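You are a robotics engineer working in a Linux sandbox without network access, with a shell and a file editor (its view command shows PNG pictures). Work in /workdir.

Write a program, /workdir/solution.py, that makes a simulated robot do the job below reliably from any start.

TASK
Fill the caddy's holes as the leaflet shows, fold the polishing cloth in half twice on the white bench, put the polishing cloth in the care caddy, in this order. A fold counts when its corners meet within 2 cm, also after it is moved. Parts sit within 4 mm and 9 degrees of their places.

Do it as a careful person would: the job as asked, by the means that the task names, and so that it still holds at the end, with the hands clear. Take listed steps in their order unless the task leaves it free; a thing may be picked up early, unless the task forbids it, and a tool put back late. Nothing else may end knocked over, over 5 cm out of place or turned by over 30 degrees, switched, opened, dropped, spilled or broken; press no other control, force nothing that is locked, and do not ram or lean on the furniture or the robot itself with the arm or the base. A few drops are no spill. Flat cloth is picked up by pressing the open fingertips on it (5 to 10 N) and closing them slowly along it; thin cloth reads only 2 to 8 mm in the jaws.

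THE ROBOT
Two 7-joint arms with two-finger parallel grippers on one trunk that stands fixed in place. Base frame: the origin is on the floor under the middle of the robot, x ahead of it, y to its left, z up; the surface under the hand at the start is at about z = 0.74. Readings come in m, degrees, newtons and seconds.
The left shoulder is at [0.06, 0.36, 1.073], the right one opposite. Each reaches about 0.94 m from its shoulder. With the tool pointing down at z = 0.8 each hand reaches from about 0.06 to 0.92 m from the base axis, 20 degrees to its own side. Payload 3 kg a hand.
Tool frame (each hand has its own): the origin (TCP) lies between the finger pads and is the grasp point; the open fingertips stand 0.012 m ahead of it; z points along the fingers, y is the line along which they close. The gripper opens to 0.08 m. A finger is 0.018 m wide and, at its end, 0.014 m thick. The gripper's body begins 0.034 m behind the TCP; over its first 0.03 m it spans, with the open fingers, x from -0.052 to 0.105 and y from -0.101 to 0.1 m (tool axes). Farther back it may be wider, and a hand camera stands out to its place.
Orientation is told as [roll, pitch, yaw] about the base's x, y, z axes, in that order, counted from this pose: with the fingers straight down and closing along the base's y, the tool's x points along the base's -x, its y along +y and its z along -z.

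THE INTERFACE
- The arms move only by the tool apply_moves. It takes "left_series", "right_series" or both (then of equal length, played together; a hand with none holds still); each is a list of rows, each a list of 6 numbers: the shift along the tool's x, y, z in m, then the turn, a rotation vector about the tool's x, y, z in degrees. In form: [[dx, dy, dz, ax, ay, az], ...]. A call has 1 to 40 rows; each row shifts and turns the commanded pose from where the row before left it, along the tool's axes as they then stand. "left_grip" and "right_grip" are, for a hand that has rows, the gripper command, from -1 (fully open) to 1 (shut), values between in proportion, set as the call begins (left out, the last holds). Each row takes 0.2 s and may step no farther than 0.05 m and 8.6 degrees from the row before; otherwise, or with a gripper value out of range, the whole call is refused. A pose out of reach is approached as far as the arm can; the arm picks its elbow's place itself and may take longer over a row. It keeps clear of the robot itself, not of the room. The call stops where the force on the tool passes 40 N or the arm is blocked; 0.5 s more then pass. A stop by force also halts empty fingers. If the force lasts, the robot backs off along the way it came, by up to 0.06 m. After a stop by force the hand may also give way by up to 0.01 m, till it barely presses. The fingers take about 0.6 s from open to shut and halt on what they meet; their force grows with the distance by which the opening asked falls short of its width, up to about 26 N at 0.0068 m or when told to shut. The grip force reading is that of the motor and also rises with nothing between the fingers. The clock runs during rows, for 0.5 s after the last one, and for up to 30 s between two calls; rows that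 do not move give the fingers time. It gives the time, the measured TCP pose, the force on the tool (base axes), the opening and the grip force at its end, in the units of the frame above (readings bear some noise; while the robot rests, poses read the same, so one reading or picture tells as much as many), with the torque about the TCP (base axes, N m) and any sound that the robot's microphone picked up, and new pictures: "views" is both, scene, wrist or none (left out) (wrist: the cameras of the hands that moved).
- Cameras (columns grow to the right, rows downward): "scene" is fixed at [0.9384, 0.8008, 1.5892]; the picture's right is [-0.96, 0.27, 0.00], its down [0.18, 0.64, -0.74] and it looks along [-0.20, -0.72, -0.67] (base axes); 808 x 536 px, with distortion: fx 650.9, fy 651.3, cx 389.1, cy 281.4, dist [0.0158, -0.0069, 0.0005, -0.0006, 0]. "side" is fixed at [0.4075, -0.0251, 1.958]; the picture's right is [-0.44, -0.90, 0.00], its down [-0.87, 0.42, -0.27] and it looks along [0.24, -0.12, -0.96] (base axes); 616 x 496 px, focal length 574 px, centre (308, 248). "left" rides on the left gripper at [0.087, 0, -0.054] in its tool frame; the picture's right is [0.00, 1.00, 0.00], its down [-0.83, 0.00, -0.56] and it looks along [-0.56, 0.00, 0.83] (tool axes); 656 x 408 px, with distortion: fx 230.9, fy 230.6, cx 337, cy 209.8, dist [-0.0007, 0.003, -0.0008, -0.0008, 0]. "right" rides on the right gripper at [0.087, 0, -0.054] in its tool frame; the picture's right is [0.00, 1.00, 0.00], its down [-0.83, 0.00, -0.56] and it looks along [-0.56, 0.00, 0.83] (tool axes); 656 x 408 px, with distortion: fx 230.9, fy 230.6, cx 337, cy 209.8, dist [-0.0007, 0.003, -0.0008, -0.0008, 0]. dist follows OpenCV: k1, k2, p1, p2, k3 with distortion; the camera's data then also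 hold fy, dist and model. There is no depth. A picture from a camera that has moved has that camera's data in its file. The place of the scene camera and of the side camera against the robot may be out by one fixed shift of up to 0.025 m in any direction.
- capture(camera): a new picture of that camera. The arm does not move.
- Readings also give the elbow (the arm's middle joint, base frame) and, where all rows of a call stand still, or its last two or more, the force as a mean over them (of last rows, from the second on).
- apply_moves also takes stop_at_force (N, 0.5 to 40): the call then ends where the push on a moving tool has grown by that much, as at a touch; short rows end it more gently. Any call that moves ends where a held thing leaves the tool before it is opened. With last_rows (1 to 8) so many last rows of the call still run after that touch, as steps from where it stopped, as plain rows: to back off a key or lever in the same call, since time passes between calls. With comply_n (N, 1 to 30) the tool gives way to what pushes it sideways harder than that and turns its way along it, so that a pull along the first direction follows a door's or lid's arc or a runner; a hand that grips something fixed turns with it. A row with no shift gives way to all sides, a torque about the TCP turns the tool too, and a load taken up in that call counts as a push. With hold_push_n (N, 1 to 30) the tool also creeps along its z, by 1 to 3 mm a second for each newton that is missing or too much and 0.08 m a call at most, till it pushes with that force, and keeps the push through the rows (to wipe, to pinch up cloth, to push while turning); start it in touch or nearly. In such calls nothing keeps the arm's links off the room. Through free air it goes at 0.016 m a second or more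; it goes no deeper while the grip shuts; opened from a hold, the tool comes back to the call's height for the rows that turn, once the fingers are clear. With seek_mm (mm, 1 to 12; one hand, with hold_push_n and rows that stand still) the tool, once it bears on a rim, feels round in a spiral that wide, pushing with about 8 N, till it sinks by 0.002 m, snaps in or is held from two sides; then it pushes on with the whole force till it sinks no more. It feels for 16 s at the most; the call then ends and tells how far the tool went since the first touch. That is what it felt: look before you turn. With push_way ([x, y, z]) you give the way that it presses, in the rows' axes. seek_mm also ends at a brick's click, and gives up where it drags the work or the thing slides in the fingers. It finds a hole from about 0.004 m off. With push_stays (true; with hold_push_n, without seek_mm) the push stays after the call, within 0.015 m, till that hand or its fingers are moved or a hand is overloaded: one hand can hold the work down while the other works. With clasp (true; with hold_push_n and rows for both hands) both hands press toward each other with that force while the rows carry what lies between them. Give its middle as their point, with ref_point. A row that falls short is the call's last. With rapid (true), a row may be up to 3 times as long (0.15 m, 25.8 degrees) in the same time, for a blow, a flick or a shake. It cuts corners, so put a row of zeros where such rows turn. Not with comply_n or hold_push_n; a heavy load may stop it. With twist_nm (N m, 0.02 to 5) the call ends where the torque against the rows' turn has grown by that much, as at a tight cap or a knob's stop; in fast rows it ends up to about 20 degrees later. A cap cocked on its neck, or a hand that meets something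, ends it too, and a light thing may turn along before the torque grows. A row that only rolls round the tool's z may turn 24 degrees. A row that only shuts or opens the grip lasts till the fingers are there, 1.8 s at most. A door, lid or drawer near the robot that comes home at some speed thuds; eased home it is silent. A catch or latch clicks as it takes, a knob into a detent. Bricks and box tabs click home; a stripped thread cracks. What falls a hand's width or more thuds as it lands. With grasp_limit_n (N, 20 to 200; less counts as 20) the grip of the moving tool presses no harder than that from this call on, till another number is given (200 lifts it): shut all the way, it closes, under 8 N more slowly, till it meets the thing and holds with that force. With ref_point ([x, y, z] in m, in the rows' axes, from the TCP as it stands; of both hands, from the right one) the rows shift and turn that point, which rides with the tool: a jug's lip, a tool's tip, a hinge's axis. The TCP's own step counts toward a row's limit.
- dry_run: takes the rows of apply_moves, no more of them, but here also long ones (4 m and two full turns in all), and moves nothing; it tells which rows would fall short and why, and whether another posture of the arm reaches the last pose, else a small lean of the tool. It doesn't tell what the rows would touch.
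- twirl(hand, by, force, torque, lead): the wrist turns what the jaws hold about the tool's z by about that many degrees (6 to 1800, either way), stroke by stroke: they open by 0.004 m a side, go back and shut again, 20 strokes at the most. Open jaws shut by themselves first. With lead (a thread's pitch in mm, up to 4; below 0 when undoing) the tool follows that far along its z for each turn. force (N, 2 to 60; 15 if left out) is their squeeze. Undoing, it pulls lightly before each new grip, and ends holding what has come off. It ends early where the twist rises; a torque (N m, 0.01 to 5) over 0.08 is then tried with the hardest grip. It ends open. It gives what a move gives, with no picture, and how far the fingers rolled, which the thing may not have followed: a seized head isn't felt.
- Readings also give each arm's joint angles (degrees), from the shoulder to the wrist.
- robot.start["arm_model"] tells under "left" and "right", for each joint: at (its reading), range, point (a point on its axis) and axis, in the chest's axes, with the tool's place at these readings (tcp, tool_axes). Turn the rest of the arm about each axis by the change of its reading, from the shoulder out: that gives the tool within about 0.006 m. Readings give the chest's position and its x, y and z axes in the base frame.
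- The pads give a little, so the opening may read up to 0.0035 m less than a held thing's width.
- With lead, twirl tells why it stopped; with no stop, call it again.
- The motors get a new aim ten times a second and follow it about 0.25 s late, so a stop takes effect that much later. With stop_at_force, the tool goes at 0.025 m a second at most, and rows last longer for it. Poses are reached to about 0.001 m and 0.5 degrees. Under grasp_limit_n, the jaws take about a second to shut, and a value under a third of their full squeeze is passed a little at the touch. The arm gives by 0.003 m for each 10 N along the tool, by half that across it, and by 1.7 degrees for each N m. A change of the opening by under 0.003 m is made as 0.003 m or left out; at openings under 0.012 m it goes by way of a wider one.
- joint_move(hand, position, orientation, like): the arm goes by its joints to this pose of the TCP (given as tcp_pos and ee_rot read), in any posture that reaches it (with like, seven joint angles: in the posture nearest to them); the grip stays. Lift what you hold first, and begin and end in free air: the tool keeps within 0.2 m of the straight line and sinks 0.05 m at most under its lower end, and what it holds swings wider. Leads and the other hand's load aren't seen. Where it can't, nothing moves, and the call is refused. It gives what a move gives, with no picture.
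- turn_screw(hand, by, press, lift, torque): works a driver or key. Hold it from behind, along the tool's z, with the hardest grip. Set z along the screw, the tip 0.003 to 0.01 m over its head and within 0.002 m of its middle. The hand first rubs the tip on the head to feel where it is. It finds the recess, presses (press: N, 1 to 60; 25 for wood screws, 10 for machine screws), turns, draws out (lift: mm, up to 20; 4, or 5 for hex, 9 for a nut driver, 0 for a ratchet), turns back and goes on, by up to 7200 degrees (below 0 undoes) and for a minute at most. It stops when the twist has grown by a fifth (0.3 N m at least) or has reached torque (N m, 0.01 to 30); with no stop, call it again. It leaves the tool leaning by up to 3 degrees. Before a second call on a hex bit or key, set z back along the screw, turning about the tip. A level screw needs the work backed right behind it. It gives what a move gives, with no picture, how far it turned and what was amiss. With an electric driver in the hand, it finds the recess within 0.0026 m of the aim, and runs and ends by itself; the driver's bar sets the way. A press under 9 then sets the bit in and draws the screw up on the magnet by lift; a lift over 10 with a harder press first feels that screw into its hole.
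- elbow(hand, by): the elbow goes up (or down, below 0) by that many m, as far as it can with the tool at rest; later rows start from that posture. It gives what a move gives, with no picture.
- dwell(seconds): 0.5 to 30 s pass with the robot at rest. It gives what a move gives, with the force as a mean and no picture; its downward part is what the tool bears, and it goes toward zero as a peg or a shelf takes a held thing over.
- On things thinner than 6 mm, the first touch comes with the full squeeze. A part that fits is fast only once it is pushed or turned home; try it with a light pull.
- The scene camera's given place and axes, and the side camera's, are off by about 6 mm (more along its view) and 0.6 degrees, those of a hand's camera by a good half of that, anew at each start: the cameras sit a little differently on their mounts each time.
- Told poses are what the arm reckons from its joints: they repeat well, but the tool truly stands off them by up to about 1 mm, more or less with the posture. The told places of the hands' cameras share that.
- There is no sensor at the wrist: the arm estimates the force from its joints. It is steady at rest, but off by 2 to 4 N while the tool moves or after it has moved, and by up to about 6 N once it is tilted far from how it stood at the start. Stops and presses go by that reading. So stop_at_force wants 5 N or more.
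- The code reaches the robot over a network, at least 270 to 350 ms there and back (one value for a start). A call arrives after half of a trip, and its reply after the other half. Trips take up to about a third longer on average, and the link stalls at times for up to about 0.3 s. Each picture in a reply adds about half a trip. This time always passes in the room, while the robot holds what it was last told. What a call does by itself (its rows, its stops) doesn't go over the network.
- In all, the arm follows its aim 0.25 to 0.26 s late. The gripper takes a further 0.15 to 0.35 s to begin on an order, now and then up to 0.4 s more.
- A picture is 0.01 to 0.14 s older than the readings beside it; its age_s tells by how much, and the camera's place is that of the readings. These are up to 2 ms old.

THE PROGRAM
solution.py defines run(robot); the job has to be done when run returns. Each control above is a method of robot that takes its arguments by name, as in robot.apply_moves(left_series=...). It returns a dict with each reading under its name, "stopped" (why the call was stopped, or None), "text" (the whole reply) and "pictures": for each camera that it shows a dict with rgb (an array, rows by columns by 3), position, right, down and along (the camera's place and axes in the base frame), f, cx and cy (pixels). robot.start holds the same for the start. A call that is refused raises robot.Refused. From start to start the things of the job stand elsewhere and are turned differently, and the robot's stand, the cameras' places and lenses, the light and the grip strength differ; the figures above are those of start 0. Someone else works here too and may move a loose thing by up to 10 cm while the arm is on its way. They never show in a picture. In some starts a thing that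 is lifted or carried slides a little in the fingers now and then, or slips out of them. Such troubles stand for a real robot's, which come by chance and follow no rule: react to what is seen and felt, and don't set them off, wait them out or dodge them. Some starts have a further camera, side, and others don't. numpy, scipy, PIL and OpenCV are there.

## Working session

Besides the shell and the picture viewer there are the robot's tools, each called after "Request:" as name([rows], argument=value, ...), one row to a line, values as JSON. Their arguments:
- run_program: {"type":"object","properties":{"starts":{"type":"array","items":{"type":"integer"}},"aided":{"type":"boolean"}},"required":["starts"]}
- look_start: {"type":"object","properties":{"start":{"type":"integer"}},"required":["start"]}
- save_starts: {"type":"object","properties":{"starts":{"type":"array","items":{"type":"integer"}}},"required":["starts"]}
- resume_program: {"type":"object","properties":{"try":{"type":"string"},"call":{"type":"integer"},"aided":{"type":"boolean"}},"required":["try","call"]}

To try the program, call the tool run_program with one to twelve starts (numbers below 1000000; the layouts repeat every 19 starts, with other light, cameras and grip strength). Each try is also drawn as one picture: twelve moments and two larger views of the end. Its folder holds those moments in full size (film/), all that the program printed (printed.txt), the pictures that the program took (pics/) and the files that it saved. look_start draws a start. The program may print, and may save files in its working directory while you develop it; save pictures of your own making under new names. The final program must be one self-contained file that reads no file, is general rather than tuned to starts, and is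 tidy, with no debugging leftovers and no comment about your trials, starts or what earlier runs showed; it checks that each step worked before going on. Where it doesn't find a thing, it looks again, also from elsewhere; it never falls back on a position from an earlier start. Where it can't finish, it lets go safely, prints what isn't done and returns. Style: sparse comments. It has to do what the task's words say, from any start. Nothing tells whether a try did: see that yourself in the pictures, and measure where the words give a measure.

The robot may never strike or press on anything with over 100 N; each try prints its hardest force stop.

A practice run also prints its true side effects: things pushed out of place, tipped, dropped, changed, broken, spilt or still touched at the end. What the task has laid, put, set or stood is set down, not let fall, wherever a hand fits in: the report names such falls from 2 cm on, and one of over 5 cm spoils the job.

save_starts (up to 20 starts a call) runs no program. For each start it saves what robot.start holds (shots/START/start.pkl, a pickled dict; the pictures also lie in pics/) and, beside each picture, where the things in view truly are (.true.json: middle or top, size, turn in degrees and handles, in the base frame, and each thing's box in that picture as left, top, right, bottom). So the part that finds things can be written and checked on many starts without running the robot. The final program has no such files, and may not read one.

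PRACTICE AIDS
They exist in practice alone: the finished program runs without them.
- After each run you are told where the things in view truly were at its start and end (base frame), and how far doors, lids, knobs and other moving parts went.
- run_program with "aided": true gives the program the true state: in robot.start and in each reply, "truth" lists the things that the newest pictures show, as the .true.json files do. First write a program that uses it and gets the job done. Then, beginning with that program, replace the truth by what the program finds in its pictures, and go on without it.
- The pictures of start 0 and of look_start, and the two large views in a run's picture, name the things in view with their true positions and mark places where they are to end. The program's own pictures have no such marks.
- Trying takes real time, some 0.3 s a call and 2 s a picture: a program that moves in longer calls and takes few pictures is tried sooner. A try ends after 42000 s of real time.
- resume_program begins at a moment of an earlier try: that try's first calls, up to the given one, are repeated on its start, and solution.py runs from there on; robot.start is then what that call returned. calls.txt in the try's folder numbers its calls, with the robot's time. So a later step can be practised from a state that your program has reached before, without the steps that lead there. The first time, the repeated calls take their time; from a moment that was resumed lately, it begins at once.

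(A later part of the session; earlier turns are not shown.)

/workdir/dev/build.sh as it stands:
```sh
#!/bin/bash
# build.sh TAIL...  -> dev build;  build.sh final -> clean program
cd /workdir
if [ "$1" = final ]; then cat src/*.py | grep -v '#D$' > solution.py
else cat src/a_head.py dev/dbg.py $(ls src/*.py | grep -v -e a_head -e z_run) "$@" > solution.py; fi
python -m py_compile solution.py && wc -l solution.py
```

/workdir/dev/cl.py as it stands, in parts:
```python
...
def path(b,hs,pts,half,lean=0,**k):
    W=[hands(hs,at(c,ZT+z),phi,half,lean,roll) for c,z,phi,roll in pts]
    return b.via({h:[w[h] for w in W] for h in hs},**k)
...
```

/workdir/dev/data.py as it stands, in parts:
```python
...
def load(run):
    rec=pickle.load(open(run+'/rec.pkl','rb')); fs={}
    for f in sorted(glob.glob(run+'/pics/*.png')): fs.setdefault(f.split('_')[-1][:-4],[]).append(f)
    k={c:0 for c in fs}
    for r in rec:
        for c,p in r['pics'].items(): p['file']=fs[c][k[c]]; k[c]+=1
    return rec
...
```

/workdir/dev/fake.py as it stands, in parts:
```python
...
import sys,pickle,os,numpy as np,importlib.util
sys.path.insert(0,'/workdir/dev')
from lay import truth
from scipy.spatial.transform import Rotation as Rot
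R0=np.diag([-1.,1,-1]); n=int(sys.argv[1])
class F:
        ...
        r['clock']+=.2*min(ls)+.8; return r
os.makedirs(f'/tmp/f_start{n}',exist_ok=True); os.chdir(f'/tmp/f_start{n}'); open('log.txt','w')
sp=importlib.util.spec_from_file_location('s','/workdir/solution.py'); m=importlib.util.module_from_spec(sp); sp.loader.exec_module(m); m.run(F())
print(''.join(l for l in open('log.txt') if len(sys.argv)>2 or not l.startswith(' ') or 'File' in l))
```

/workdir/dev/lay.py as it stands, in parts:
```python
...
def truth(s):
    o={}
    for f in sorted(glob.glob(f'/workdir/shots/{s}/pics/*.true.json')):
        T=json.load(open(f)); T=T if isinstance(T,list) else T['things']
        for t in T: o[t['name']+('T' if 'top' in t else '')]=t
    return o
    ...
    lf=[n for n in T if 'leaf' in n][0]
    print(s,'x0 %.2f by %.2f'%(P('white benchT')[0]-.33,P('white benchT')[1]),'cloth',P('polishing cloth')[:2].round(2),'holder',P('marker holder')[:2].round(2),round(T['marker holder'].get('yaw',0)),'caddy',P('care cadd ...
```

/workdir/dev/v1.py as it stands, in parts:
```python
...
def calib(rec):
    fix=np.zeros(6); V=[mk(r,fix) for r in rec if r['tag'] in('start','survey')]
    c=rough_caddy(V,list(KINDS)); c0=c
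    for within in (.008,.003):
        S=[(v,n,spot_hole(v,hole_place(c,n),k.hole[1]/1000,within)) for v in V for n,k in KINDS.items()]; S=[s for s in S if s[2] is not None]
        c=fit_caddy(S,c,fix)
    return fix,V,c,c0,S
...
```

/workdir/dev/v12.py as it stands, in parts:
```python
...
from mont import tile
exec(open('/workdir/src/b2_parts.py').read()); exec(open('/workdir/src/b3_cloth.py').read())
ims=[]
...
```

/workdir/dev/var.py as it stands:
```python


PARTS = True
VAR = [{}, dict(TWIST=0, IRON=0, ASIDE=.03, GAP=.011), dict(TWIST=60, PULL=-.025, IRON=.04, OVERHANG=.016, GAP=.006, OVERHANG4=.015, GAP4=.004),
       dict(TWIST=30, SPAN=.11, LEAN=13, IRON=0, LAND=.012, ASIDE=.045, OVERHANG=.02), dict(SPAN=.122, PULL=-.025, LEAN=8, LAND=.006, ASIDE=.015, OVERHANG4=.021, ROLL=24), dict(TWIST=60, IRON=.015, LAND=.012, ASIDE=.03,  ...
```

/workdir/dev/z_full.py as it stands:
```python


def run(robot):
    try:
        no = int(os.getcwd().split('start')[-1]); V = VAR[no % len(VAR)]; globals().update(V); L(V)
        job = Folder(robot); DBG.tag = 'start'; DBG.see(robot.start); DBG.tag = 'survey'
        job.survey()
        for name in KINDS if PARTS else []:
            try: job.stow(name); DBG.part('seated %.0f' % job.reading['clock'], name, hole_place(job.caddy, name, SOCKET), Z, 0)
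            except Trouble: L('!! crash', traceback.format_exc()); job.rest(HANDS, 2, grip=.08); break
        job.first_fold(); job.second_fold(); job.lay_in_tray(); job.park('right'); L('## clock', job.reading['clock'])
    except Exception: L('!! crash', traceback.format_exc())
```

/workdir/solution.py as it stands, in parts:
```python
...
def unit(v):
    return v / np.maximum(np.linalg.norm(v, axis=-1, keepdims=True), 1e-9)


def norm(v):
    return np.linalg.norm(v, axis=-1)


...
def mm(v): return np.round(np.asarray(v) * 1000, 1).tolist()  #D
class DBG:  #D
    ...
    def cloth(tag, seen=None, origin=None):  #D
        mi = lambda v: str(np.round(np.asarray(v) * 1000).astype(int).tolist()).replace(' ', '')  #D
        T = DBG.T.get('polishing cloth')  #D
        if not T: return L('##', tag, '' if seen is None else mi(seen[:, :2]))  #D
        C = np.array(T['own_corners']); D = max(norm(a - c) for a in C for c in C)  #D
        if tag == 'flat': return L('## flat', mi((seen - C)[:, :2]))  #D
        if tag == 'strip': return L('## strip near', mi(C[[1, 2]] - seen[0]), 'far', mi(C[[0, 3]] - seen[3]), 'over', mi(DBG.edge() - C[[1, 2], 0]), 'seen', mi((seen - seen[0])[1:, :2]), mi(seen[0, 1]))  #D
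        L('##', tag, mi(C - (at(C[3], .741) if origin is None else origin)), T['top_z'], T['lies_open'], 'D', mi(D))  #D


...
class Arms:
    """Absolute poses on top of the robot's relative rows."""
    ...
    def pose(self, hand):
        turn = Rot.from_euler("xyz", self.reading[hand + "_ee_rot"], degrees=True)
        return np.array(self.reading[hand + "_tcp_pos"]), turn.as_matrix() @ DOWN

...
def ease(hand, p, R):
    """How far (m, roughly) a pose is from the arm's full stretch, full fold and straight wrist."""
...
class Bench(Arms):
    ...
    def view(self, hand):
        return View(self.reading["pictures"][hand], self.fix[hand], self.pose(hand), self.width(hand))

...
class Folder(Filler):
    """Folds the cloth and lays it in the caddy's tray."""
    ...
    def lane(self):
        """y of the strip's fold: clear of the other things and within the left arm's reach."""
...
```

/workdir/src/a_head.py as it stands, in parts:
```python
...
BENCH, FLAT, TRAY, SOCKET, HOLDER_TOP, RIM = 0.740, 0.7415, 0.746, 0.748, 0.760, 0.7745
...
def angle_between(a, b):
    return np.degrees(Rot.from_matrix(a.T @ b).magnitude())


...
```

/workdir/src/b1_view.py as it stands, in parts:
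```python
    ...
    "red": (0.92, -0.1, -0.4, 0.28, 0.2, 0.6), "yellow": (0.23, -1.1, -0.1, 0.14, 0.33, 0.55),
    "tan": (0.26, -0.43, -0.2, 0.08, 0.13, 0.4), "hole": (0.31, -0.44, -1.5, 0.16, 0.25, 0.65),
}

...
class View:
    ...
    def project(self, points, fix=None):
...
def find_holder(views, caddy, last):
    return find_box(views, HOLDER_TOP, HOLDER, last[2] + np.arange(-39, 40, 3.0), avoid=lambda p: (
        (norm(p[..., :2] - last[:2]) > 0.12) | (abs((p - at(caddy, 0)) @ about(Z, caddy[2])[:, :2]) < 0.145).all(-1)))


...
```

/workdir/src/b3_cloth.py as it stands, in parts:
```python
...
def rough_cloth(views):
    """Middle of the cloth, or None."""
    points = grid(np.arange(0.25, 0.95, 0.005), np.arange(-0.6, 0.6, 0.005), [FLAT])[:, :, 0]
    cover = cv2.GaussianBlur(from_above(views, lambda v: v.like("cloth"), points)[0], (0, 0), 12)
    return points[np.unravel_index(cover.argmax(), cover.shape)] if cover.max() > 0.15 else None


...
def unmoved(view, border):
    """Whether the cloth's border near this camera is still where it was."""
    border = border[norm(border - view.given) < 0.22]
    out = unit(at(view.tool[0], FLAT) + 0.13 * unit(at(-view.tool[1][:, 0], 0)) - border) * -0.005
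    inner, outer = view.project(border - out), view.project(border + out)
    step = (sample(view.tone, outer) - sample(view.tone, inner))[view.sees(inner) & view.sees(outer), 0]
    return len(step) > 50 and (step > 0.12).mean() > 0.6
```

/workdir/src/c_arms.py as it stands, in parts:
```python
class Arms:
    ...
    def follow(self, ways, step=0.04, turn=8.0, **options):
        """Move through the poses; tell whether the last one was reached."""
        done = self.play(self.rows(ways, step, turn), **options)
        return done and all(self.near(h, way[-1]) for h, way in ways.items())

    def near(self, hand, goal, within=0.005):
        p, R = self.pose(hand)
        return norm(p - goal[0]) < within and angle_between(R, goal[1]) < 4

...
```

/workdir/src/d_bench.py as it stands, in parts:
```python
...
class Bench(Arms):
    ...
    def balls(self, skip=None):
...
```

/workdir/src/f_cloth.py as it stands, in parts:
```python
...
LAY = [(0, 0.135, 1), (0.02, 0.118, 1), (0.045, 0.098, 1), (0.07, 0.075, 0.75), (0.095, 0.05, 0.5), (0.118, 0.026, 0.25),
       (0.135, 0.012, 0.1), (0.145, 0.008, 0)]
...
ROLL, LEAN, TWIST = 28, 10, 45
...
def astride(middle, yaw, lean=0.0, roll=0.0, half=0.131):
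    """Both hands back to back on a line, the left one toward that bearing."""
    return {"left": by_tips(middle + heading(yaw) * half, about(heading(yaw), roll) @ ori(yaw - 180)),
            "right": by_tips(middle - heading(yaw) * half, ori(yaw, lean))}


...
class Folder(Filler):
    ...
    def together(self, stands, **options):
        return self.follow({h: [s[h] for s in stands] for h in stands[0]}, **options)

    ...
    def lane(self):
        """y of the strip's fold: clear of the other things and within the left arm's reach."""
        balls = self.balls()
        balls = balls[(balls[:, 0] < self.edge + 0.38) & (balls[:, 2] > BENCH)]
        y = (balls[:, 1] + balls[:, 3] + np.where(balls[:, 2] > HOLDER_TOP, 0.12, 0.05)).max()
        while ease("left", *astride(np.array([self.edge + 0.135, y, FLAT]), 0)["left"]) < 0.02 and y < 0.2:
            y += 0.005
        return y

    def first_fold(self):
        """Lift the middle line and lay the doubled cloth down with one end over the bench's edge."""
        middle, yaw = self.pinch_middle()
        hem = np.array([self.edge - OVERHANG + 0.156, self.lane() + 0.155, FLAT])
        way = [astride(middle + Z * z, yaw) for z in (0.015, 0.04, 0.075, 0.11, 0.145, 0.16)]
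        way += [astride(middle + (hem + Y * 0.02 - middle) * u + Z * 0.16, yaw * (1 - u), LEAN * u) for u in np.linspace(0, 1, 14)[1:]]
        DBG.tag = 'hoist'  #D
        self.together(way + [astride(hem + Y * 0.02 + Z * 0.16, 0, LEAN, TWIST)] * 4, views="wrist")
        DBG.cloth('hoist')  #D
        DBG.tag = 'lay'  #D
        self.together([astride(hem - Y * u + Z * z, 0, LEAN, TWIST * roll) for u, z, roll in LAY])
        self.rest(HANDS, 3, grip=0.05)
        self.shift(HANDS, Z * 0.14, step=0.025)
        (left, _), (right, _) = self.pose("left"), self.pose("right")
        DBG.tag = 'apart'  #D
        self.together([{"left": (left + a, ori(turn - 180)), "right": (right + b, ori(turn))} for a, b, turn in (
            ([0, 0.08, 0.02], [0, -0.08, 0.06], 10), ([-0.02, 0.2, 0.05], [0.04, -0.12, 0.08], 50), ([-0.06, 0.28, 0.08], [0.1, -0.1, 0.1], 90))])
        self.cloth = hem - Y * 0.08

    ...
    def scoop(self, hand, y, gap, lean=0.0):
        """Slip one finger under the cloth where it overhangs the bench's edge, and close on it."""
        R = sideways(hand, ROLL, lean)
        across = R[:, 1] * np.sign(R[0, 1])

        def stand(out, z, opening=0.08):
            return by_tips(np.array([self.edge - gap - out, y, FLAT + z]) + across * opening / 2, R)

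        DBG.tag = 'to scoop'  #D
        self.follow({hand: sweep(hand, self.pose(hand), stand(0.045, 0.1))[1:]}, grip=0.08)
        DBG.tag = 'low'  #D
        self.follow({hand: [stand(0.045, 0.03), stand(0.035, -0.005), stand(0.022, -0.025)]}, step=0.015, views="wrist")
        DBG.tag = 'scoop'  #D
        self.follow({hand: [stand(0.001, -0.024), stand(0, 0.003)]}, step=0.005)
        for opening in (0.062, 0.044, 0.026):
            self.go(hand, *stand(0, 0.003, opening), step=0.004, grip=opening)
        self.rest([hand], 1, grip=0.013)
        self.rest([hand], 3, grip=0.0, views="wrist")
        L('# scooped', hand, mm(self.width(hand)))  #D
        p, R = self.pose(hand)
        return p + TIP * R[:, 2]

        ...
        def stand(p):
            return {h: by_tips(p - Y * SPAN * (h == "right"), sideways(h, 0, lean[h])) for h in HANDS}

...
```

```bash
cd /workdir; python - <<'E'
p='/workdir/src/b1_view.py'; s=open(p).read()
s=s.replace('''"hole": (0.31, -0.44, -1.5, 0.16, 0.25, 0.65),''','''"hole": (0.31, -0.44, -1.5, 0.16, 0.25, 0.65),
    "cloth": (-0.55, -0.04, -0.34, 0.2, 0.1, 0.4),''')
open(p,'w').write(s)
p='/workdir/src/b3_cloth.py'; s=open(p).read()
a=s.index('    border = border[norm(border - view.given)'); b=s.index('    inner, outer = view.project(border - out)')
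s=s[:a]+'''    near = norm(border - view.given) < 0.22
    border, out = border[near], unit(border[near] - border.mean(0)) * 0.005
'''+s[b:]
open(p,'w').write(s)
E
dev/build.sh dev/var.py dev/z_full.py
cat > dev/fake2.py <<'E'
# cloth phase on a kinematic stand-in with made-up outlines: python dev/fake2.py STARTS
import sys,pickle,os,numpy as np,importlib.util
sys.path.insert(0,'/workdir/dev')
from lay import truth
src=open('/workdir/dev/fake.py').read(); exec(src[src.index('from scipy'):src.index('os.makedirs')].replace('n=int(sys.argv[1])',''))
sp=importlib.util.spec_from_file_location('s','/workdir/solution.py'); m=importlib.util.module_from_spec(sp); sp.loader.exec_module(m)
def poly(C): return np.vstack([np.linspace(a,b,200) for a,b in zip(C,np.roll(C,-1,0))])
def rect(x0,x1,y0,y1): return poly(np.array([[x0,y1,m.FLAT],[x0,y0,m.FLAT],[x1,y0,m.FLAT],[x1,y1,m.FLAT]]))
for n in map(int,sys.argv[1:]):
    os.makedirs(f'/tmp/f_start{n}',exist_ok=True); os.chdir(f'/tmp/f_start{n}'); open('log.txt','w'); T=truth(n%19); st={'shift':0}; worst={}
    def survey(j):
        st['j']=j; j.edge=T['white benchT']['top'][0]-.35; c=T['care caddy']; j.caddy=np.r_[c['centre'][:2],c['yaw']+90]; h=T['marker holder']; j.holder=np.r_[h['centre'][:2],h['yaw']+90]
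        j.seated=list(m.KINDS); j.cloth=np.array(T['polishing cloth']['centre'])
    def outline(view,near,*a):
        j=st['j']; t=m.DBG.tag; e=j.edge; y=j.lane()
        if t=='flat': return poly(np.array(T['polishing cloth']['own_corners']))+st['shift'],.09
        if t=='strip': return rect(e-.018,e+.284,y,y+.145),.044
        if t=='lift': x=j.pose('left')[0][0]; return rect(x+.02,x+.185,y,y+.145),.02
        return rect(j.cloth[0]-.078,j.cloth[0]+.072,j.cloth[1]-.073,j.cloth[1]+.073),.022
    drag=m.Folder.drag
    def d2(j,p,yaw,to,turn=0):
        if m.DBG.tag=='flat': st['shift']=st['shift']+to-p; print('  drag flat',m.mm(to-p))
        drag(j,p,yaw,to,turn)
    follow=m.Arms.follow
    def f2(j,ways,*a,**k):
        for h,w in ways.items():
            for p,R in w: key=m.DBG.tag+' '+h[0]; worst[key]=min(worst.get(key,1),m.ease(h,p,R))
        return follow(j,ways,*a,**k)
    m.Folder.survey=survey; m.outline=outline; m.unmoved=lambda *a:True; m.PARTS=False; m.Folder.drag=d2; m.Arms.follow=f2; m.View=lambda *a:None
    m.run(F()); m.Folder.drag=drag; m.Arms.follow=follow
    L=open('log.txt').read(); print(n,'lane %.3f'%st['j'].lane(),{k:round(v*1000) for k,v in worst.items() if v<.018},L[L.index('!! crash'):] if '!! crash' in L else L.split('\n')[-2])
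E
python dev/fake2.py $(seq 0 18)
cat > /tmp/t.py <<'E'
import sys; sys.path.insert(0,'/workdir/dev')
from v1 import *
exec(open('/workdir/src/b2_parts.py').read()); exec(open('/workdir/src/b3_cloth.py').read())
for run in sys.argv[1:]:
    rec=load(run); fix,V,c,c0,S=calib(rec); t=rec[5]['truth']; print(run[-3:],mm(rough_cloth(V)-t['polishing cloth']['centre']), mm(find_holder(V,c,np.r_[t['marker holder']['centre'][:2],t['marker holder']['yaw']+90])-np.r_[t['marker holder']['centre'][:2],t['marker holder']['yaw']+90]),DBG.box)
E
python /tmp/t.py runs/022_start{1,6} runs/020_start20{5,6,7}
```

```text
1272 solution.py
0 lane 0.006 {} ## clock 162.8
1 lane -0.011 {'to scoop l': 17} ## clock 160.0
2 lane 0.012 {'to scoop l': 4} ## clock 165.60000000000005
3 lane 0.026 {} ## clock 160.6
4 lane -0.040 {'low r': 17, 'scoop r': 17} ## clock 161.80000000000004
5 lane 0.021 {'lay l': 1} ## clock 164.40000000000003
6 lane -0.088 {'lay l': -28, 'low r': 17, 'scoop r': 14} ## clock 169.20000000000007
7 lane -0.043 {'low r': 17, 'scoop r': 17} ## clock 160.80000000000004
8 lane 0.094 {'pinch r': 12, 'to scoop l': 3, 'drag r': 15} ## clock 164.20000000000002
9 lane -0.026 {'low r': 14, 'scoop r': 12} ## clock 159.40000000000003
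10 lane -0.031 {} ## clock 160.6
11 lane -0.002 {} ## clock 164.00000000000006
12 lane -0.060 {} ## clock 165.20000000000005
13 lane 0.042 {'pinch r': 17} ## clock 159.2
14 lane 0.017 {'lay l': -4, 'loose r': 14} ## clock 165.60000000000002
15 lane 0.055 {'to scoop l': -17, 'low l': 8} ## clock 158.8
  drag flat [-36.0, -39.5, 0.0]
16 lane 0.111 {'drag r': 6, 'pinch r': 15, 'low l': 12, 'scoop l': 11, 'hang r': 1} ## clock 172.40000000000003
17 lane 0.090 {'to scoop l': -37, 'low l': -8} ## clock 165.80000000000007
18 lane 0.056 {'hoist l': 14, 'lay l': -22, 'low l': 16, 'scoop l': 17} ## clock 166.20000000000005
rt1 [1.0, -1.0, 1.5] [2.0, -2.0, 0.0] 0.7436026
rt6 [1.0, 6.0, 1.5] [6.0, -2.0, 0.0] 0.6534991
205 [4.0, 6.0, 1.5] [0.0, -1.0, 0.0] 0.6168211
206 [-6.0, 16.0, 1.5] [3.0, -9.0, 0.0] 0.73502666
207 [8.0, 15.0, 1.5] [1.0, -7.0, -3000.0] 0.7016492
```

```bash
cd /workdir; python - <<'E'
p='/workdir/src/f_cloth.py'; s=open(p).read()
s=s.replace('''        DBG.tag = 'hoist'  #D
        self.together(way + [astride(hem + Y * 0.02 + Z * 0.16, 0, LEAN, TWIST)] * 4, views="wrist")''','''        twist = TWIST
        while twist > 0 and min(ease("left", *astride(hem - Y * u + Z * z, 0, 0, twist * roll)["left"]) for u, z, roll in LAY) < 0.015:
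            twist -= 5
        L('# twist', twist)  #D
        DBG.tag = 'hoist'  #D
        self.together(way + [astride(hem + Y * 0.02 + Z * 0.16, 0, LEAN, twist)] * 4, views="wrist")''')
s=s.replace("LEAN, TWIST * roll) for u, z, roll in LAY])","LEAN, twist * roll) for u, z, roll in LAY])")
s=s.replace("y = (balls[:, 1] + balls[:, 3] + np.where(balls[:, 2] > HOLDER_TOP, 0.12, 0.05)).max()","y = (balls[:, 1] + balls[:, 3] + np.where(balls[:, 2] > HOLDER_TOP, 0.12, 0.05)).max(initial=-0.02)")
s=s.replace("stand(0.045, 0.1))[1:]","stand(0.035, 0.08))[1:]")
open(p,'w').write(s)
p='/workdir/src/c_arms.py'; s=open(p).read()
s=s.replace('''        return done and all(self.near(h, way[-1]) for h, way in ways.items())''','''        if done and not all(self.near(h, way[-1]) for h, way in ways.items()): L('!! short', DBG.tag, [(mm(self.pose(h)[0] - w[-1][0]), round(angle_between(self.pose(h)[1], w[-1][1]))) for h, w in ways.items()])  #D
        return done and all(self.near(h, way[-1]) for h, way in ways.items())''')
open(p,'w').write(s)
E
dev/build.sh dev/var.py dev/z_full.py; python dev/fake2.py 396 397 398 391
```

```text
1277 solution.py
  drag flat [-36.0, -39.5, 0.0]
396 lane 0.111 {'drag r': 8, 'pinch r': 15, 'to scoop l': 17, 'low l': 16, 'scoop l': 14, 'hang r': 12} ## clock 176.60000000000002
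397 lane 0.090 {'to scoop l': -34, 'low l': -16} ## clock 160.20000000000002
398 lane 0.055 {'loose r': 13} ## clock 166.00000000000003
391 lane -0.002 {} ## clock 159.00000000000006
```

Request:
run_program(starts=[396,397,398,392,395,388,384,394,383,387,393,391], aided=true)

```text
start 396: the program ran to its end; ended at 334 s after 123 calls; force stops 0; side effects: none; picture: runs/023_start396/film.png
truly, at the start (base frame, m): care caddy middle [0.69, -0.203, 0.758], turned 99.0 degrees; polish bottle middle [0.804, 0.055, 0.798], turned 53.0 degrees; oil bottle middle [0.88, 0.03, 0.791], turned -42.0 degrees; yellow wax crayon middle [0.777, -0.018, 0.776], turned 133.0 degrees; touch-up marker middle [0.6, 0.017, 0.794], turned -75.0 degrees; red wax crayon middle [0.738, 0.076, 0.776], turned 124.0 degrees; stencil brush middle [0.682, 0.038, 0.797], turned -75.0 degrees; polishing cloth middle [0.726, 0.249, 0.74], its own corners [[0.56, 0.396, 0.741], [0.579, 0.094, 0.741], [0.882, 0.107, 0.741], [0.864, 0.409, 0.741]], 100% lying open; white bench top [0.86, 0.085, 0.74], turned -90.0 degrees; care caddy top [0.719, -0.199, 0.746], turned 99.0 degrees; marker holder middle [0.621, 0.022, 0.75], turned -75.0 degrees
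truly, at the end (base frame, m): care caddy middle [0.69, -0.203, 0.758], turned 99.0 degrees; polish bottle middle [0.604, -0.317, 0.806], turned -151.0 degrees; oil bottle middle [0.595, -0.262, 0.799], turned -127.0 degrees; yellow wax crayon middle [0.572, -0.111, 0.784], turned -7.0 degrees; touch-up marker middle [0.589, -0.221, 0.796], turned -125.0 degrees; red wax crayon middle [0.576, -0.149, 0.784], turned 73.0 degrees; stencil brush middle [0.583, -0.185, 0.799], turned -83.0 degrees; polishing cloth middle [0.687, 0.285, 0.751], its own corners [[0.855, 0.306, 0.741], [0.566, 0.294, 0.741], [0.537, 0.262, 0.741], [0.816, 0.291, 0.741]], 35% lying open; white bench top [0.86, 0.085, 0.74], turned -90.0 degrees; care caddy top [0.719, -0.199, 0.746], turned 99.0 degrees; marker holder middle [0.621, 0.022, 0.75], turned -75.0 degrees

start 397: the program ran to its end; ended at 429 s after 168 calls; force stops 3, the hardest at 52 N; side effects: none; picture: runs/023_start397/film.png
truly, at the start (base frame, m): care caddy middle [0.549, -0.25, 0.758], turned -171.0 degrees; polish bottle middle [0.754, -0.079, 0.798], turned 81.0 degrees; oil bottle middle [0.726, 0.022, 0.791], turned -164.0 degrees; yellow wax crayon middle [0.4, -0.05, 0.776], turned -149.0 degrees; touch-up marker middle [0.518, 0.018, 0.794], turned -93.0 degrees; red wax crayon middle [0.658, -0.06, 0.776], turned 20.0 degrees; stencil brush middle [0.602, 0.013, 0.797], turned -93.0 degrees; polishing cloth middle [0.577, 0.24, 0.74], its own corners [[0.419, 0.395, 0.741], [0.422, 0.093, 0.741], [0.726, 0.091, 0.741], [0.722, 0.392, 0.741]], 100% lying open; white bench top [0.71, 0.035, 0.74], turned -90.0 degrees; care caddy top [0.544, -0.221, 0.746], turned -171.0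 degrees; marker holder middle [0.539, 0.017, 0.75], turned -93.0 degrees; care kit leaflet middle [0.911, 0.058, 0.873], turned -92.0 degrees
truly, at the end (base frame, m): care caddy middle [0.549, -0.25, 0.758], turned -171.0 degrees; polish bottle middle [0.664, -0.334, 0.806], turned 51.0 degrees; oil bottle middle [0.608, -0.343, 0.799], turned 137.0 degrees; yellow wax crayon middle [0.4, -0.05, 0.776], turned -149.0 degrees; touch-up marker middle [0.567, -0.35, 0.796], turned -92.0 degrees; red wax crayon middle [0.611, -0.041, 0.75], turned 66.0 degrees; stencil brush middle [0.53, -0.355, 0.799], turned -68.0 degrees; polishing cloth middle [0.537, -0.235, 0.755], its own corners [[0.47, -0.321, 0.747], [0.552, -0.305, 0.752], [0.554, -0.29, 0.755], [0.484, -0.307, 0.751]], 29% lying open; white bench top [0.71, 0.035, 0.74], turned -90.0 degrees; care caddy top [0.544, -0.221, 0.746], turned -171.0 degrees; marker holder middle [0.539, 0.017, 0.75], turned -93.0 degrees

start 398: the program ran to its end; ended at 319 s after 116 calls; force stops 0; side effects: care cloth is still touched; picture: runs/023_start398/film.png
truly, at the start (base frame, m): care caddy middle [0.736, -0.353, 0.758], turned -176.0 degrees; polish bottle middle [0.884, -0.129, 0.798], turned 94.0 degrees; oil bottle middle [0.794, -0.152, 0.791], turned 64.0 degrees; yellow wax crayon middle [0.565, -0.243, 0.776], turned -90.0 degrees; touch-up marker middle [0.623, -0.159, 0.794], turned -91.0 degrees; red wax crayon middle [0.591, -0.109, 0.776], turned 42.0 degrees; stencil brush middle [0.707, -0.161, 0.797], turned -91.0 degrees; polishing cloth middle [0.751, 0.087, 0.74], its own corners [[0.582, 0.23, 0.741], [0.607, -0.071, 0.741], [0.91, -0.051, 0.741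], [0.885, 0.25, 0.741]], 100% lying open; white bench top [0.86, -0.115, 0.74], turned -90.0 degrees; care caddy top [0.734, -0.324, 0.746], turned -176.0 degrees; marker holder middle [0.644, -0.159, 0.75], turned -91.0 degrees
truly, at the end (base frame, m): care caddy middle [0.736, -0.353, 0.758], turned -176.0 degrees; polish bottle middle [0.842, -0.447, 0.806], turned 41.0 degrees; oil bottle middle [0.789, -0.452, 0.799], turned 62.0 degrees; yellow wax crayon middle [0.637, -0.464, 0.784], turned -92.0 degrees; touch-up marker middle [0.747, -0.455, 0.796], turned -79.0 degrees; red wax crayon middle [0.674, -0.461, 0.784], turned 105.0 degrees; stencil brush middle [0.711, -0.458, 0.799], turned -68.0 degrees; polishing cloth middle [0.643, 0.228, 0.748], its own corners [[0.8, 0.232, 0.741], [0.504, 0.223, 0.741], [0.499, 0.216, 0.741], [0.795, 0.224, 0.741]], 36% lying open; white bench top [0.86, -0.115, 0.74], turned -90.0 degrees; care caddy top [0.734, -0.324, 0.746], turned -176.0 degrees; marker holder middle [0.644, -0.16, 0.75], turned -91.0 degrees

start 392: the program ran to its end; ended at 406 s after 168 calls; force stops 0; side effects: none; picture: runs/023_start392/film.png
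truly, at the start (base frame, m): care caddy middle [0.47, -0.315, 0.758], turned -92.0 degrees; polish bottle middle [0.659, -0.123, 0.798], turned 7.0 degrees; oil bottle middle [0.596, -0.126, 0.791], turned -52.0 degrees; yellow wax crayon middle [0.331, -0.103, 0.776], turned 123.0 degrees; touch-up marker middle [0.438, -0.139, 0.794], turned -86.0 degrees; red wax crayon middle [0.39, -0.075, 0.776], turned -10.0 degrees; stencil brush middle [0.522, -0.133, 0.797], turned -86.0 degrees; polishing cloth middle [0.502, 0.105, 0.74], its own corners [[0.347, 0.263, 0.741], [0.344, -0.039, 0.741], [0.648, -0.047, 0.741], [0.65, 0.255, 0.741]], 100% lying open; white bench top [0.66, -0.065, 0.74], turned -90.0 degrees; care caddy top [0.441, -0.314, 0.746], turned -92.0 degrees; marker holder middle [0.459, -0.137, 0.75], turned -86.0 degrees; care kit leaflet middle [0.86, -0.178, 0.873], turned -80.0 degrees
truly, at the end (base frame, m): care caddy middle [0.47, -0.315, 0.758], turned -92.0 degrees; polish bottle middle [0.575, -0.22, 0.806], turned -18.0 degrees; oil bottle middle [0.574, -0.275, 0.799], turned -67.0 degrees; yellow wax crayon middle [0.568, -0.425, 0.784], turned 151.0 degrees; touch-up marker middle [0.572, -0.316, 0.796], turned -62.0 degrees; red wax crayon middle [0.569, -0.388, 0.784], turned -94.0 degrees; stencil brush middle [0.57, -0.351, 0.799], turned -109.0 degrees; polishing cloth middle [0.426, -0.13, 0.757], its own corners [[0.423, 0.036, 0.741], [0.478, -0.199, 0.768], [0.424, -0.162, 0.791], [0.418, 0.02, 0.741]], 42% lying open; white bench top [0.66, -0.065, 0.74], turned -90.0 degrees; care caddy top [0.441, -0.314, 0.746], turned -92.0 degrees; marker holder middle [0.459, -0.138, 0.75], turned -86.0 degrees

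start 395: the program ran to its end; ended at 439 s after 152 calls; force stops 0; side effects: none; picture: runs/023_start395/film.png
truly, at the start (base frame, m): care caddy middle [0.543, -0.198, 0.758], turned -91.0 degrees; polish bottle middle [0.727, -0.121, 0.798], turned 41.0 degrees; oil bottle middle [0.698, 0.069, 0.791], turned -158.0 degrees; yellow wax crayon middle [0.565, 0.069, 0.776], turned 110.0 degrees; touch-up marker middle [0.552, -0.02, 0.794], turned -94.0 degrees; red wax crayon middle [0.462, 0.052, 0.776], turned 53.0 degrees; stencil brush middle [0.636, -0.026, 0.797], turned -94.0 degrees; polishing cloth middle [0.576, 0.249, 0.74], its own corners [[0.41, 0.396, 0.741], [0.429, 0.094, 0.741], [0.732, 0.107, 0.741], [0.714, 0.409, 0.741]], 100% lying open; white bench top [0.71, 0.085, 0.74], turned -90.0 degrees; care caddy top [0.513, -0.198, 0.746], turned -91.0 degrees; marker holder middle [0.573, -0.022, 0.75], turned -94.0 degrees; care kit leaflet middle [0.899, 0.011, 0.873], turned -89.0 degrees
truly, at the end (base frame, m): care caddy middle [0.543, -0.198, 0.758], turned -91.0 degrees; polish bottle middle [0.647, -0.1, 0.806], turned 14.0 degrees; oil bottle middle [0.646, -0.156, 0.799], turned -53.0 degrees; yellow wax crayon middle [0.643, -0.307, 0.784], turned 134.0 degrees; touch-up marker middle [0.645, -0.196, 0.796], turned -14.0 degrees; red wax crayon middle [0.645, -0.27, 0.784], turned -133.0 degrees; stencil brush middle [0.644, -0.232, 0.799], turned 70.0 degrees; polishing cloth middle [0.51, -0.181, 0.754], its own corners [[0.591, -0.118, 0.747], [0.587, -0.119, 0.749], [0.585, -0.137, 0.751], [0.575, -0.119, 0.747]], 23% lying open; white bench top [0.71, 0.085, 0.74], turned -90.0 degrees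; care caddy top [0.513, -0.198, 0.746], turned -91.0 degrees; leg foot middle [0.75, 0.72, 0.773], turned -90.0 degrees

start 388: the program ran to its end; ended at 424 s after 153 calls; force stops 1, the hardest at 40 N; side effects: none; picture: runs/023_start388/film.png
truly, at the start (base frame, m): care caddy middle [0.611, -0.185, 0.758], turned -104.0 degrees; polish bottle middle [0.784, 0.058, 0.798], turned -114.0 degrees; oil bottle middle [0.702, 0.076, 0.791], turned -169.0 degrees; yellow wax crayon middle [0.445, 0.161, 0.776], turned 165.0 degrees; touch-up marker middle [0.566, 0.012, 0.794], turned -86.0 degrees; red wax crayon middle [0.518, 0.066, 0.776], turned 115.0 degrees; stencil brush middle [0.649, 0.017, 0.797], turned -86.0 degrees; polishing cloth middle [0.645, 0.283, 0.74], its own corners [[0.485, 0.436, 0.741], [0.492, 0.134, 0.741], [0.796, 0.136, 0.741], [0.788, 0.438, 0.741]], 100% lying open; white bench top [0.76, 0.085, 0.74], turned -90.0 degrees; care caddy top [0.582, -0.178, 0.746], turned -104.0 degrees; marker holder middle [0.587, 0.013, 0.75], turned -86.0 degrees
truly, at the end (base frame, m): care caddy middle [0.611, -0.185, 0.758], turned -103.0 degrees; polish bottle middle [0.733, -0.112, 0.806], turned -144.0 degrees; oil bottle middle [0.72, -0.165, 0.799], turned -67.0 degrees; yellow wax crayon middle [0.686, -0.313, 0.784], turned -172.0 degrees; touch-up marker middle [0.712, -0.208, 0.796], turned -58.0 degrees; red wax crayon middle [0.693, -0.278, 0.784], turned 88.0 degrees; stencil brush middle [0.703, -0.241, 0.799], turned -67.0 degrees; polishing cloth middle [0.586, -0.181, 0.758], its own corners [[0.623, -0.125, 0.747], [0.582, -0.202, 0.746], [0.631, -0.189, 0.761], [0.604, -0.148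, 0.747]], 27% lying open; white bench top [0.76, 0.085, 0.74], turned -90.0 degrees; care caddy top [0.582, -0.178, 0.746], turned -103.0 degrees

start 384: the program ran to its end; ended at 316 s after 115 calls; force stops 0; side effects: care cloth is still touched; picture: runs/023_start384/film.png
truly, at the start (base frame, m): care caddy middle [0.667, -0.408, 0.758], turned -79.0 degrees; polish bottle middle [0.798, -0.17, 0.798], turned 131.0 degrees; oil bottle middle [0.729, -0.186, 0.791], turned -92.0 degrees; yellow wax crayon middle [0.49, -0.123, 0.776], turned 145.0 degrees; touch-up marker middle [0.587, -0.194, 0.794], turned -100.0 degrees; red wax crayon middle [0.573, -0.129, 0.776], turned -161.0 degrees; stencil brush middle [0.67, -0.209, 0.797], turned -100.0 degrees; polishing cloth middle [0.68, 0.073, 0.74], its own corners [[0.531, 0.237, 0.741], [0.517, -0.065, 0.741], [0.82, -0.084, 0.741], [0.833, 0.217, 0.741]], 100% lying open; white bench top [0.81, -0.115, 0.74], turned -90.0 degrees; care caddy top [0.638, -0.414, 0.746], turned -79.0 degrees; marker holder middle [0.608, -0.198, 0.75], turned -100.0 degrees
truly, at the end (base frame, m): care caddy middle [0.667, -0.408, 0.758], turned -79.0 degrees; polish bottle middle [0.748, -0.292, 0.806], turned 102.0 degrees; oil bottle middle [0.759, -0.346, 0.799], turned 122.0 degrees; yellow wax crayon middle [0.788, -0.493, 0.784], turned 165.0 degrees; touch-up marker middle [0.766, -0.386, 0.796], turned -20.0 degrees; red wax crayon middle [0.779, -0.456, 0.784], turned -173.0 degrees; stencil brush middle [0.773, -0.423, 0.799], turned -109.0 degrees; polishing cloth middle [0.59, 0.044, 0.742], its own corners [[0.749, 0.124, 0.741], [0.464, 0.116, 0.769], [0.464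, 0.094, 0.776], [0.734, 0.119, 0.741]], 51% lying open; white bench top [0.81, -0.115, 0.74], turned -90.0 degrees; care caddy top [0.638, -0.414, 0.746], turned -79.0 degrees; marker holder middle [0.608, -0.198, 0.75], turned -100.0 degrees

start 394: the program ran to its end; ended at 313 s after 122 calls; force stops 0; side effects: care cloth is still touched; picture: runs/023_start394/film.png
truly, at the start (base frame, m): care caddy middle [0.636, -0.255, 0.758], turned -95.0 degrees; polish bottle middle [0.824, -0.193, 0.798], turned -179.0 degrees; oil bottle middle [0.699, -0.065, 0.791], turned -149.0 degrees; yellow wax crayon middle [0.592, 0.023, 0.777], turned 25.0 degrees; touch-up marker middle [0.546, -0.07, 0.794], turned -80.0 degrees; red wax crayon middle [0.841, -0.065, 0.776], turned 27.0 degrees; stencil brush middle [0.629, -0.055, 0.797], turned -80.0 degrees; polishing cloth middle [0.676, 0.149, 0.74], its own corners [[0.51, 0.296, 0.741], [0.529, -0.006, 0.741], [0.832, 0.007, 0.741], [0.814, 0.309, 0.741]], 100% lying open; white bench top [0.81, -0.015, 0.74], turned -90.0 degrees; care caddy top [0.607, -0.252, 0.746], turned -95.0 degrees; marker holder middle [0.567, -0.066, 0.75], turned -80.0 degrees
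truly, at the end (base frame, m): care caddy middle [0.636, -0.254, 0.758], turned -95.0 degrees; polish bottle middle [0.746, -0.165, 0.806], turned 124.0 degrees; oil bottle middle [0.742, -0.22, 0.799], turned -171.0 degrees; yellow wax crayon middle [0.729, -0.371, 0.784], turned 29.0 degrees; touch-up marker middle [0.738, -0.261, 0.796], turned -52.0 degrees; red wax crayon middle [0.733, -0.332, 0.784], turned 148.0 degrees; stencil brush middle [0.735, -0.298, 0.799], turned -62.0 degrees; polishing cloth middle [0.561, 0.154, 0.746], its own corners [[0.722, 0.184, 0.741], [0.419, 0.172, 0.745], [0.435, 0.169, 0.698], [0.707, 0.184, 0.741]], 28% lying open; white bench top [0.81, -0.015, 0.74], turned -90.0 degrees; care caddy top [0.607, -0.252, 0.746], turned -95.0 degrees; marker holder middle [0.567, -0.066, 0.75], turned -80.0 degrees

start 383: the program ran to its end; ended at 403 s after 150 calls; force stops 0; side effects: none; picture: runs/023_start383/film.png
truly, at the start (base frame, m): care caddy middle [0.673, -0.27, 0.758], turned -90.0 degrees; polish bottle middle [0.735, -0.087, 0.798], turned 60.0 degrees; oil bottle middle [0.805, -0.095, 0.791], turned 52.0 degrees; yellow wax crayon middle [0.765, 0.022, 0.776], turned -28.0 degrees; touch-up marker middle [0.569, -0.063, 0.794], turned -78.0 degrees; red wax crayon middle [0.45, 0.027, 0.776], turned -152.0 degrees; stencil brush middle [0.652, -0.046, 0.797], turned -78.0 degrees; polishing cloth middle [0.628, 0.252, 0.74], its own corners [[0.484, 0.421, 0.741], [0.461, 0.12, 0.741], [0.763, 0.09, 0.741], [0.786, 0.391, 0.741]], 100% lying open; white bench top [0.76, 0.035, 0.74], turned -90.0 degrees; care caddy top [0.643, -0.27, 0.746], turned -90.0 degrees; marker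 holder middle [0.59, -0.059, 0.75], turned -78.0 degrees; care kit leaflet middle [0.954, -0.003, 0.873], turned -91.0 degrees
truly, at the end (base frame, m): care caddy middle [0.673, -0.27, 0.758], turned -90.0 degrees; polish bottle middle [0.775, -0.17, 0.806], turned 33.0 degrees; oil bottle middle [0.776, -0.225, 0.799], turned 162.0 degrees; yellow wax crayon middle [0.775, -0.378, 0.784], turned 21.0 degrees; touch-up marker middle [0.774, -0.268, 0.796], turned -50.0 degrees; red wax crayon middle [0.776, -0.34, 0.784], turned -175.0 degrees; stencil brush middle [0.774, -0.304, 0.799], turned -51.0 degrees; polishing cloth middle [0.644, -0.301, 0.76], its own corners [[0.709, -0.322, 0.747], [0.709, -0.182, 0.747], [0.73, -0.22, 0.747], [0.659, -0.31, 0.746]], 26% lying open; white bench top [0.76, 0.035, 0.74], turned -90.0 degrees; care caddy top [0.643, -0.27, 0.746], turned -90.0 degrees; leg foot middle [0.8, 0.67, 0.773], turned -90.0 degrees

start 387: the program ran to its end; ended at 402 s after 144 calls; force stops 0; side effects: none; picture: runs/023_start387/film.png
truly, at the start (base frame, m): care caddy middle [0.661, -0.372, 0.758], turned 84.0 degrees; polish bottle middle [0.88, -0.255, 0.798], turned 144.0 degrees; oil bottle middle [0.804, -0.138, 0.791], turned 165.0 degrees; yellow wax crayon middle [0.605, -0.071, 0.776], turned -74.0 degrees; touch-up marker middle [0.578, -0.158, 0.794], turned -96.0 degrees; red wax crayon middle [0.504, -0.078, 0.776], turned 168.0 degrees; stencil brush middle [0.662, -0.166, 0.797], turned -96.0 degrees; polishing cloth middle [0.691, 0.116, 0.74], its own corners [[0.513, 0.248, 0.741], [0.558, -0.05, 0.741], [0.859, -0.012, 0.741], [0.814, 0.287, 0.741]], 100% lying open; white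 bench top [0.81, -0.065, 0.74], turned -90.0 degrees; care caddy top [0.69, -0.375, 0.746], turned 84.0 degrees; marker holder middle [0.599, -0.16, 0.75], turned -96.0 degrees
truly, at the end (base frame, m): care caddy middle [0.66, -0.372, 0.758], turned 84.0 degrees; polish bottle middle [0.547, -0.46, 0.806], turned 166.0 degrees; oil bottle middle [0.553, -0.406, 0.799], turned 113.0 degrees; yellow wax crayon middle [0.57, -0.253, 0.784], turned -99.0 degrees; touch-up marker middle [0.559, -0.362, 0.796], turned -138.0 degrees; red wax crayon middle [0.565, -0.291, 0.784], turned 144.0 degrees; stencil brush middle [0.562, -0.327, 0.799], turned -112.0 degrees; polishing cloth middle [0.665, -0.372, 0.756], its own corners [[0.608, -0.45, 0.747], [0.606, -0.444, 0.747], [0.603, -0.429, 0.749], [0.624, -0.445, 0.747]], 20% lying open; white bench top [0.81, -0.065, 0.74], turned -90.0 degrees; care caddy top [0.69, -0.375, 0.746], turned 84.0 degrees

start 393: the program ran to its end; ended at 404 s after 150 calls; force stops 0; side effects: none; picture: runs/023_start393/film.png
truly, at the start (base frame, m): care caddy middle [0.63, -0.242, 0.758], turned -93.0 degrees; polish bottle middle [0.787, -0.046, 0.798], turned -41.0 degrees; oil bottle middle [0.858, -0.123, 0.791], turned -174.0 degrees; yellow wax crayon middle [0.681, 0.02, 0.776], turned -178.0 degrees; touch-up marker middle [0.619, -0.036, 0.794], turned -99.0 degrees; red wax crayon middle [0.511, -0.042, 0.776], turned 3.0 degrees; stencil brush middle [0.702, -0.049, 0.797], turned -99.0 degrees; polishing cloth middle [0.669, 0.25, 0.74], its own corners [[0.543, 0.432, 0.741], [0.489, 0.135, 0.741], [0.787, 0.075, 0.741], [0.84, 0.372, 0.741]], 100% lying open; white bench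 top [0.81, 0.035, 0.74], turned -90.0 degrees; care caddy top [0.601, -0.24, 0.746], turned -93.0 degrees
truly, at the end (base frame, m): care caddy middle [0.63, -0.242, 0.758], turned -93.0 degrees; polish bottle middle [0.737, -0.147, 0.806], turned -67.0 degrees; oil bottle middle [0.735, -0.201, 0.799], turned -78.0 degrees; yellow wax crayon middle [0.728, -0.354, 0.784], turned -149.0 degrees; touch-up marker middle [0.733, -0.244, 0.796], turned -39.0 degrees; red wax crayon middle [0.729, -0.316, 0.784], turned -107.0 degrees; stencil brush middle [0.731, -0.281, 0.799], turned -129.0 degrees; polishing cloth middle [0.617, -0.232, 0.753], its own corners [[0.683, -0.151, 0.747], [0.679, -0.159, 0.748], [0.682, -0.176, 0.749], [0.666, -0.156, 0.747]], 24% lying open; white bench top [0.81, 0.035, 0.74], turned -90.0 degrees; care caddy top [0.601, -0.24, 0.746], turned -93.0 degrees

start 391: the program ran to its end; ended at 520 s after 270 calls; force stops 0; side effects: none; picture: runs/023_start391/film.png
truly, at the start (base frame, m): care caddy middle [0.601, -0.304, 0.758], turned 61.0 degrees; polish bottle middle [0.65, -0.037, 0.798], turned 97.0 degrees; oil bottle middle [0.759, -0.04, 0.791], turned 121.0 degrees; yellow wax crayon middle [0.749, 0.025, 0.776], turned -169.0 degrees; touch-up marker middle [0.447, -0.072, 0.794], turned -91.0 degrees; red wax crayon middle [0.592, -0.094, 0.776], turned -167.0 degrees; stencil brush middle [0.531, -0.073, 0.797], turned -91.0 degrees; polishing cloth middle [0.576, 0.149, 0.74], its own corners [[0.41, 0.296, 0.741], [0.429, -0.006, 0.741], [0.732, 0.007, 0.741], [0.714, 0.309, 0.741]], 100% lying open; white bench top [0.71, -0.015, 0.74], turned -90.0 degrees; care caddy top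 [0.627, -0.318, 0.746], turned 61.0 degrees; marker holder middle [0.468, -0.072, 0.75], turned -91.0 degrees; care kit leaflet middle [0.918, -0.076, 0.873], turned -90.0 degrees
truly, at the end (base frame, m): care caddy middle [0.601, -0.304, 0.758], turned 61.0 degrees; polish bottle middle [0.463, -0.341, 0.806], turned 73.0 degrees; oil bottle middle [0.49, -0.291, 0.799], turned 68.0 degrees; yellow wax crayon middle [0.749, 0.025, 0.776], turned -169.0 degrees; touch-up marker middle [0.511, -0.256, 0.796], turned -39.0 degrees; red wax crayon middle [0.592, -0.094, 0.776], turned -167.0 degrees; stencil brush middle [0.551, -0.192, 0.783], turned -30.0 degrees; polishing cloth middle [0.483, 0.095, 0.74], its own corners [[0.642, 0.174, 0.741], [0.341, 0.169, 0.742], [0.339, 0.152, 0.716], [0.628, 0.167, 0.741]], 52% lying open; white bench top [0.71, -0.015, 0.74], turned -90.0 degrees; care caddy top [0.627, -0.318, 0.746], turned 61.0 degrees; marker holder middle [0.468, -0.072, 0.75], turned -91.0 degrees; leg foot middle [0.75, 0.62, 0.773], turned -90.0 degrees; care kit leaflet middle [0.918, -0.076, 0.873], turned -90.0 degrees; leg foot middle [0.75, 0.71, 0.773], turned -90.0 degrees
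```

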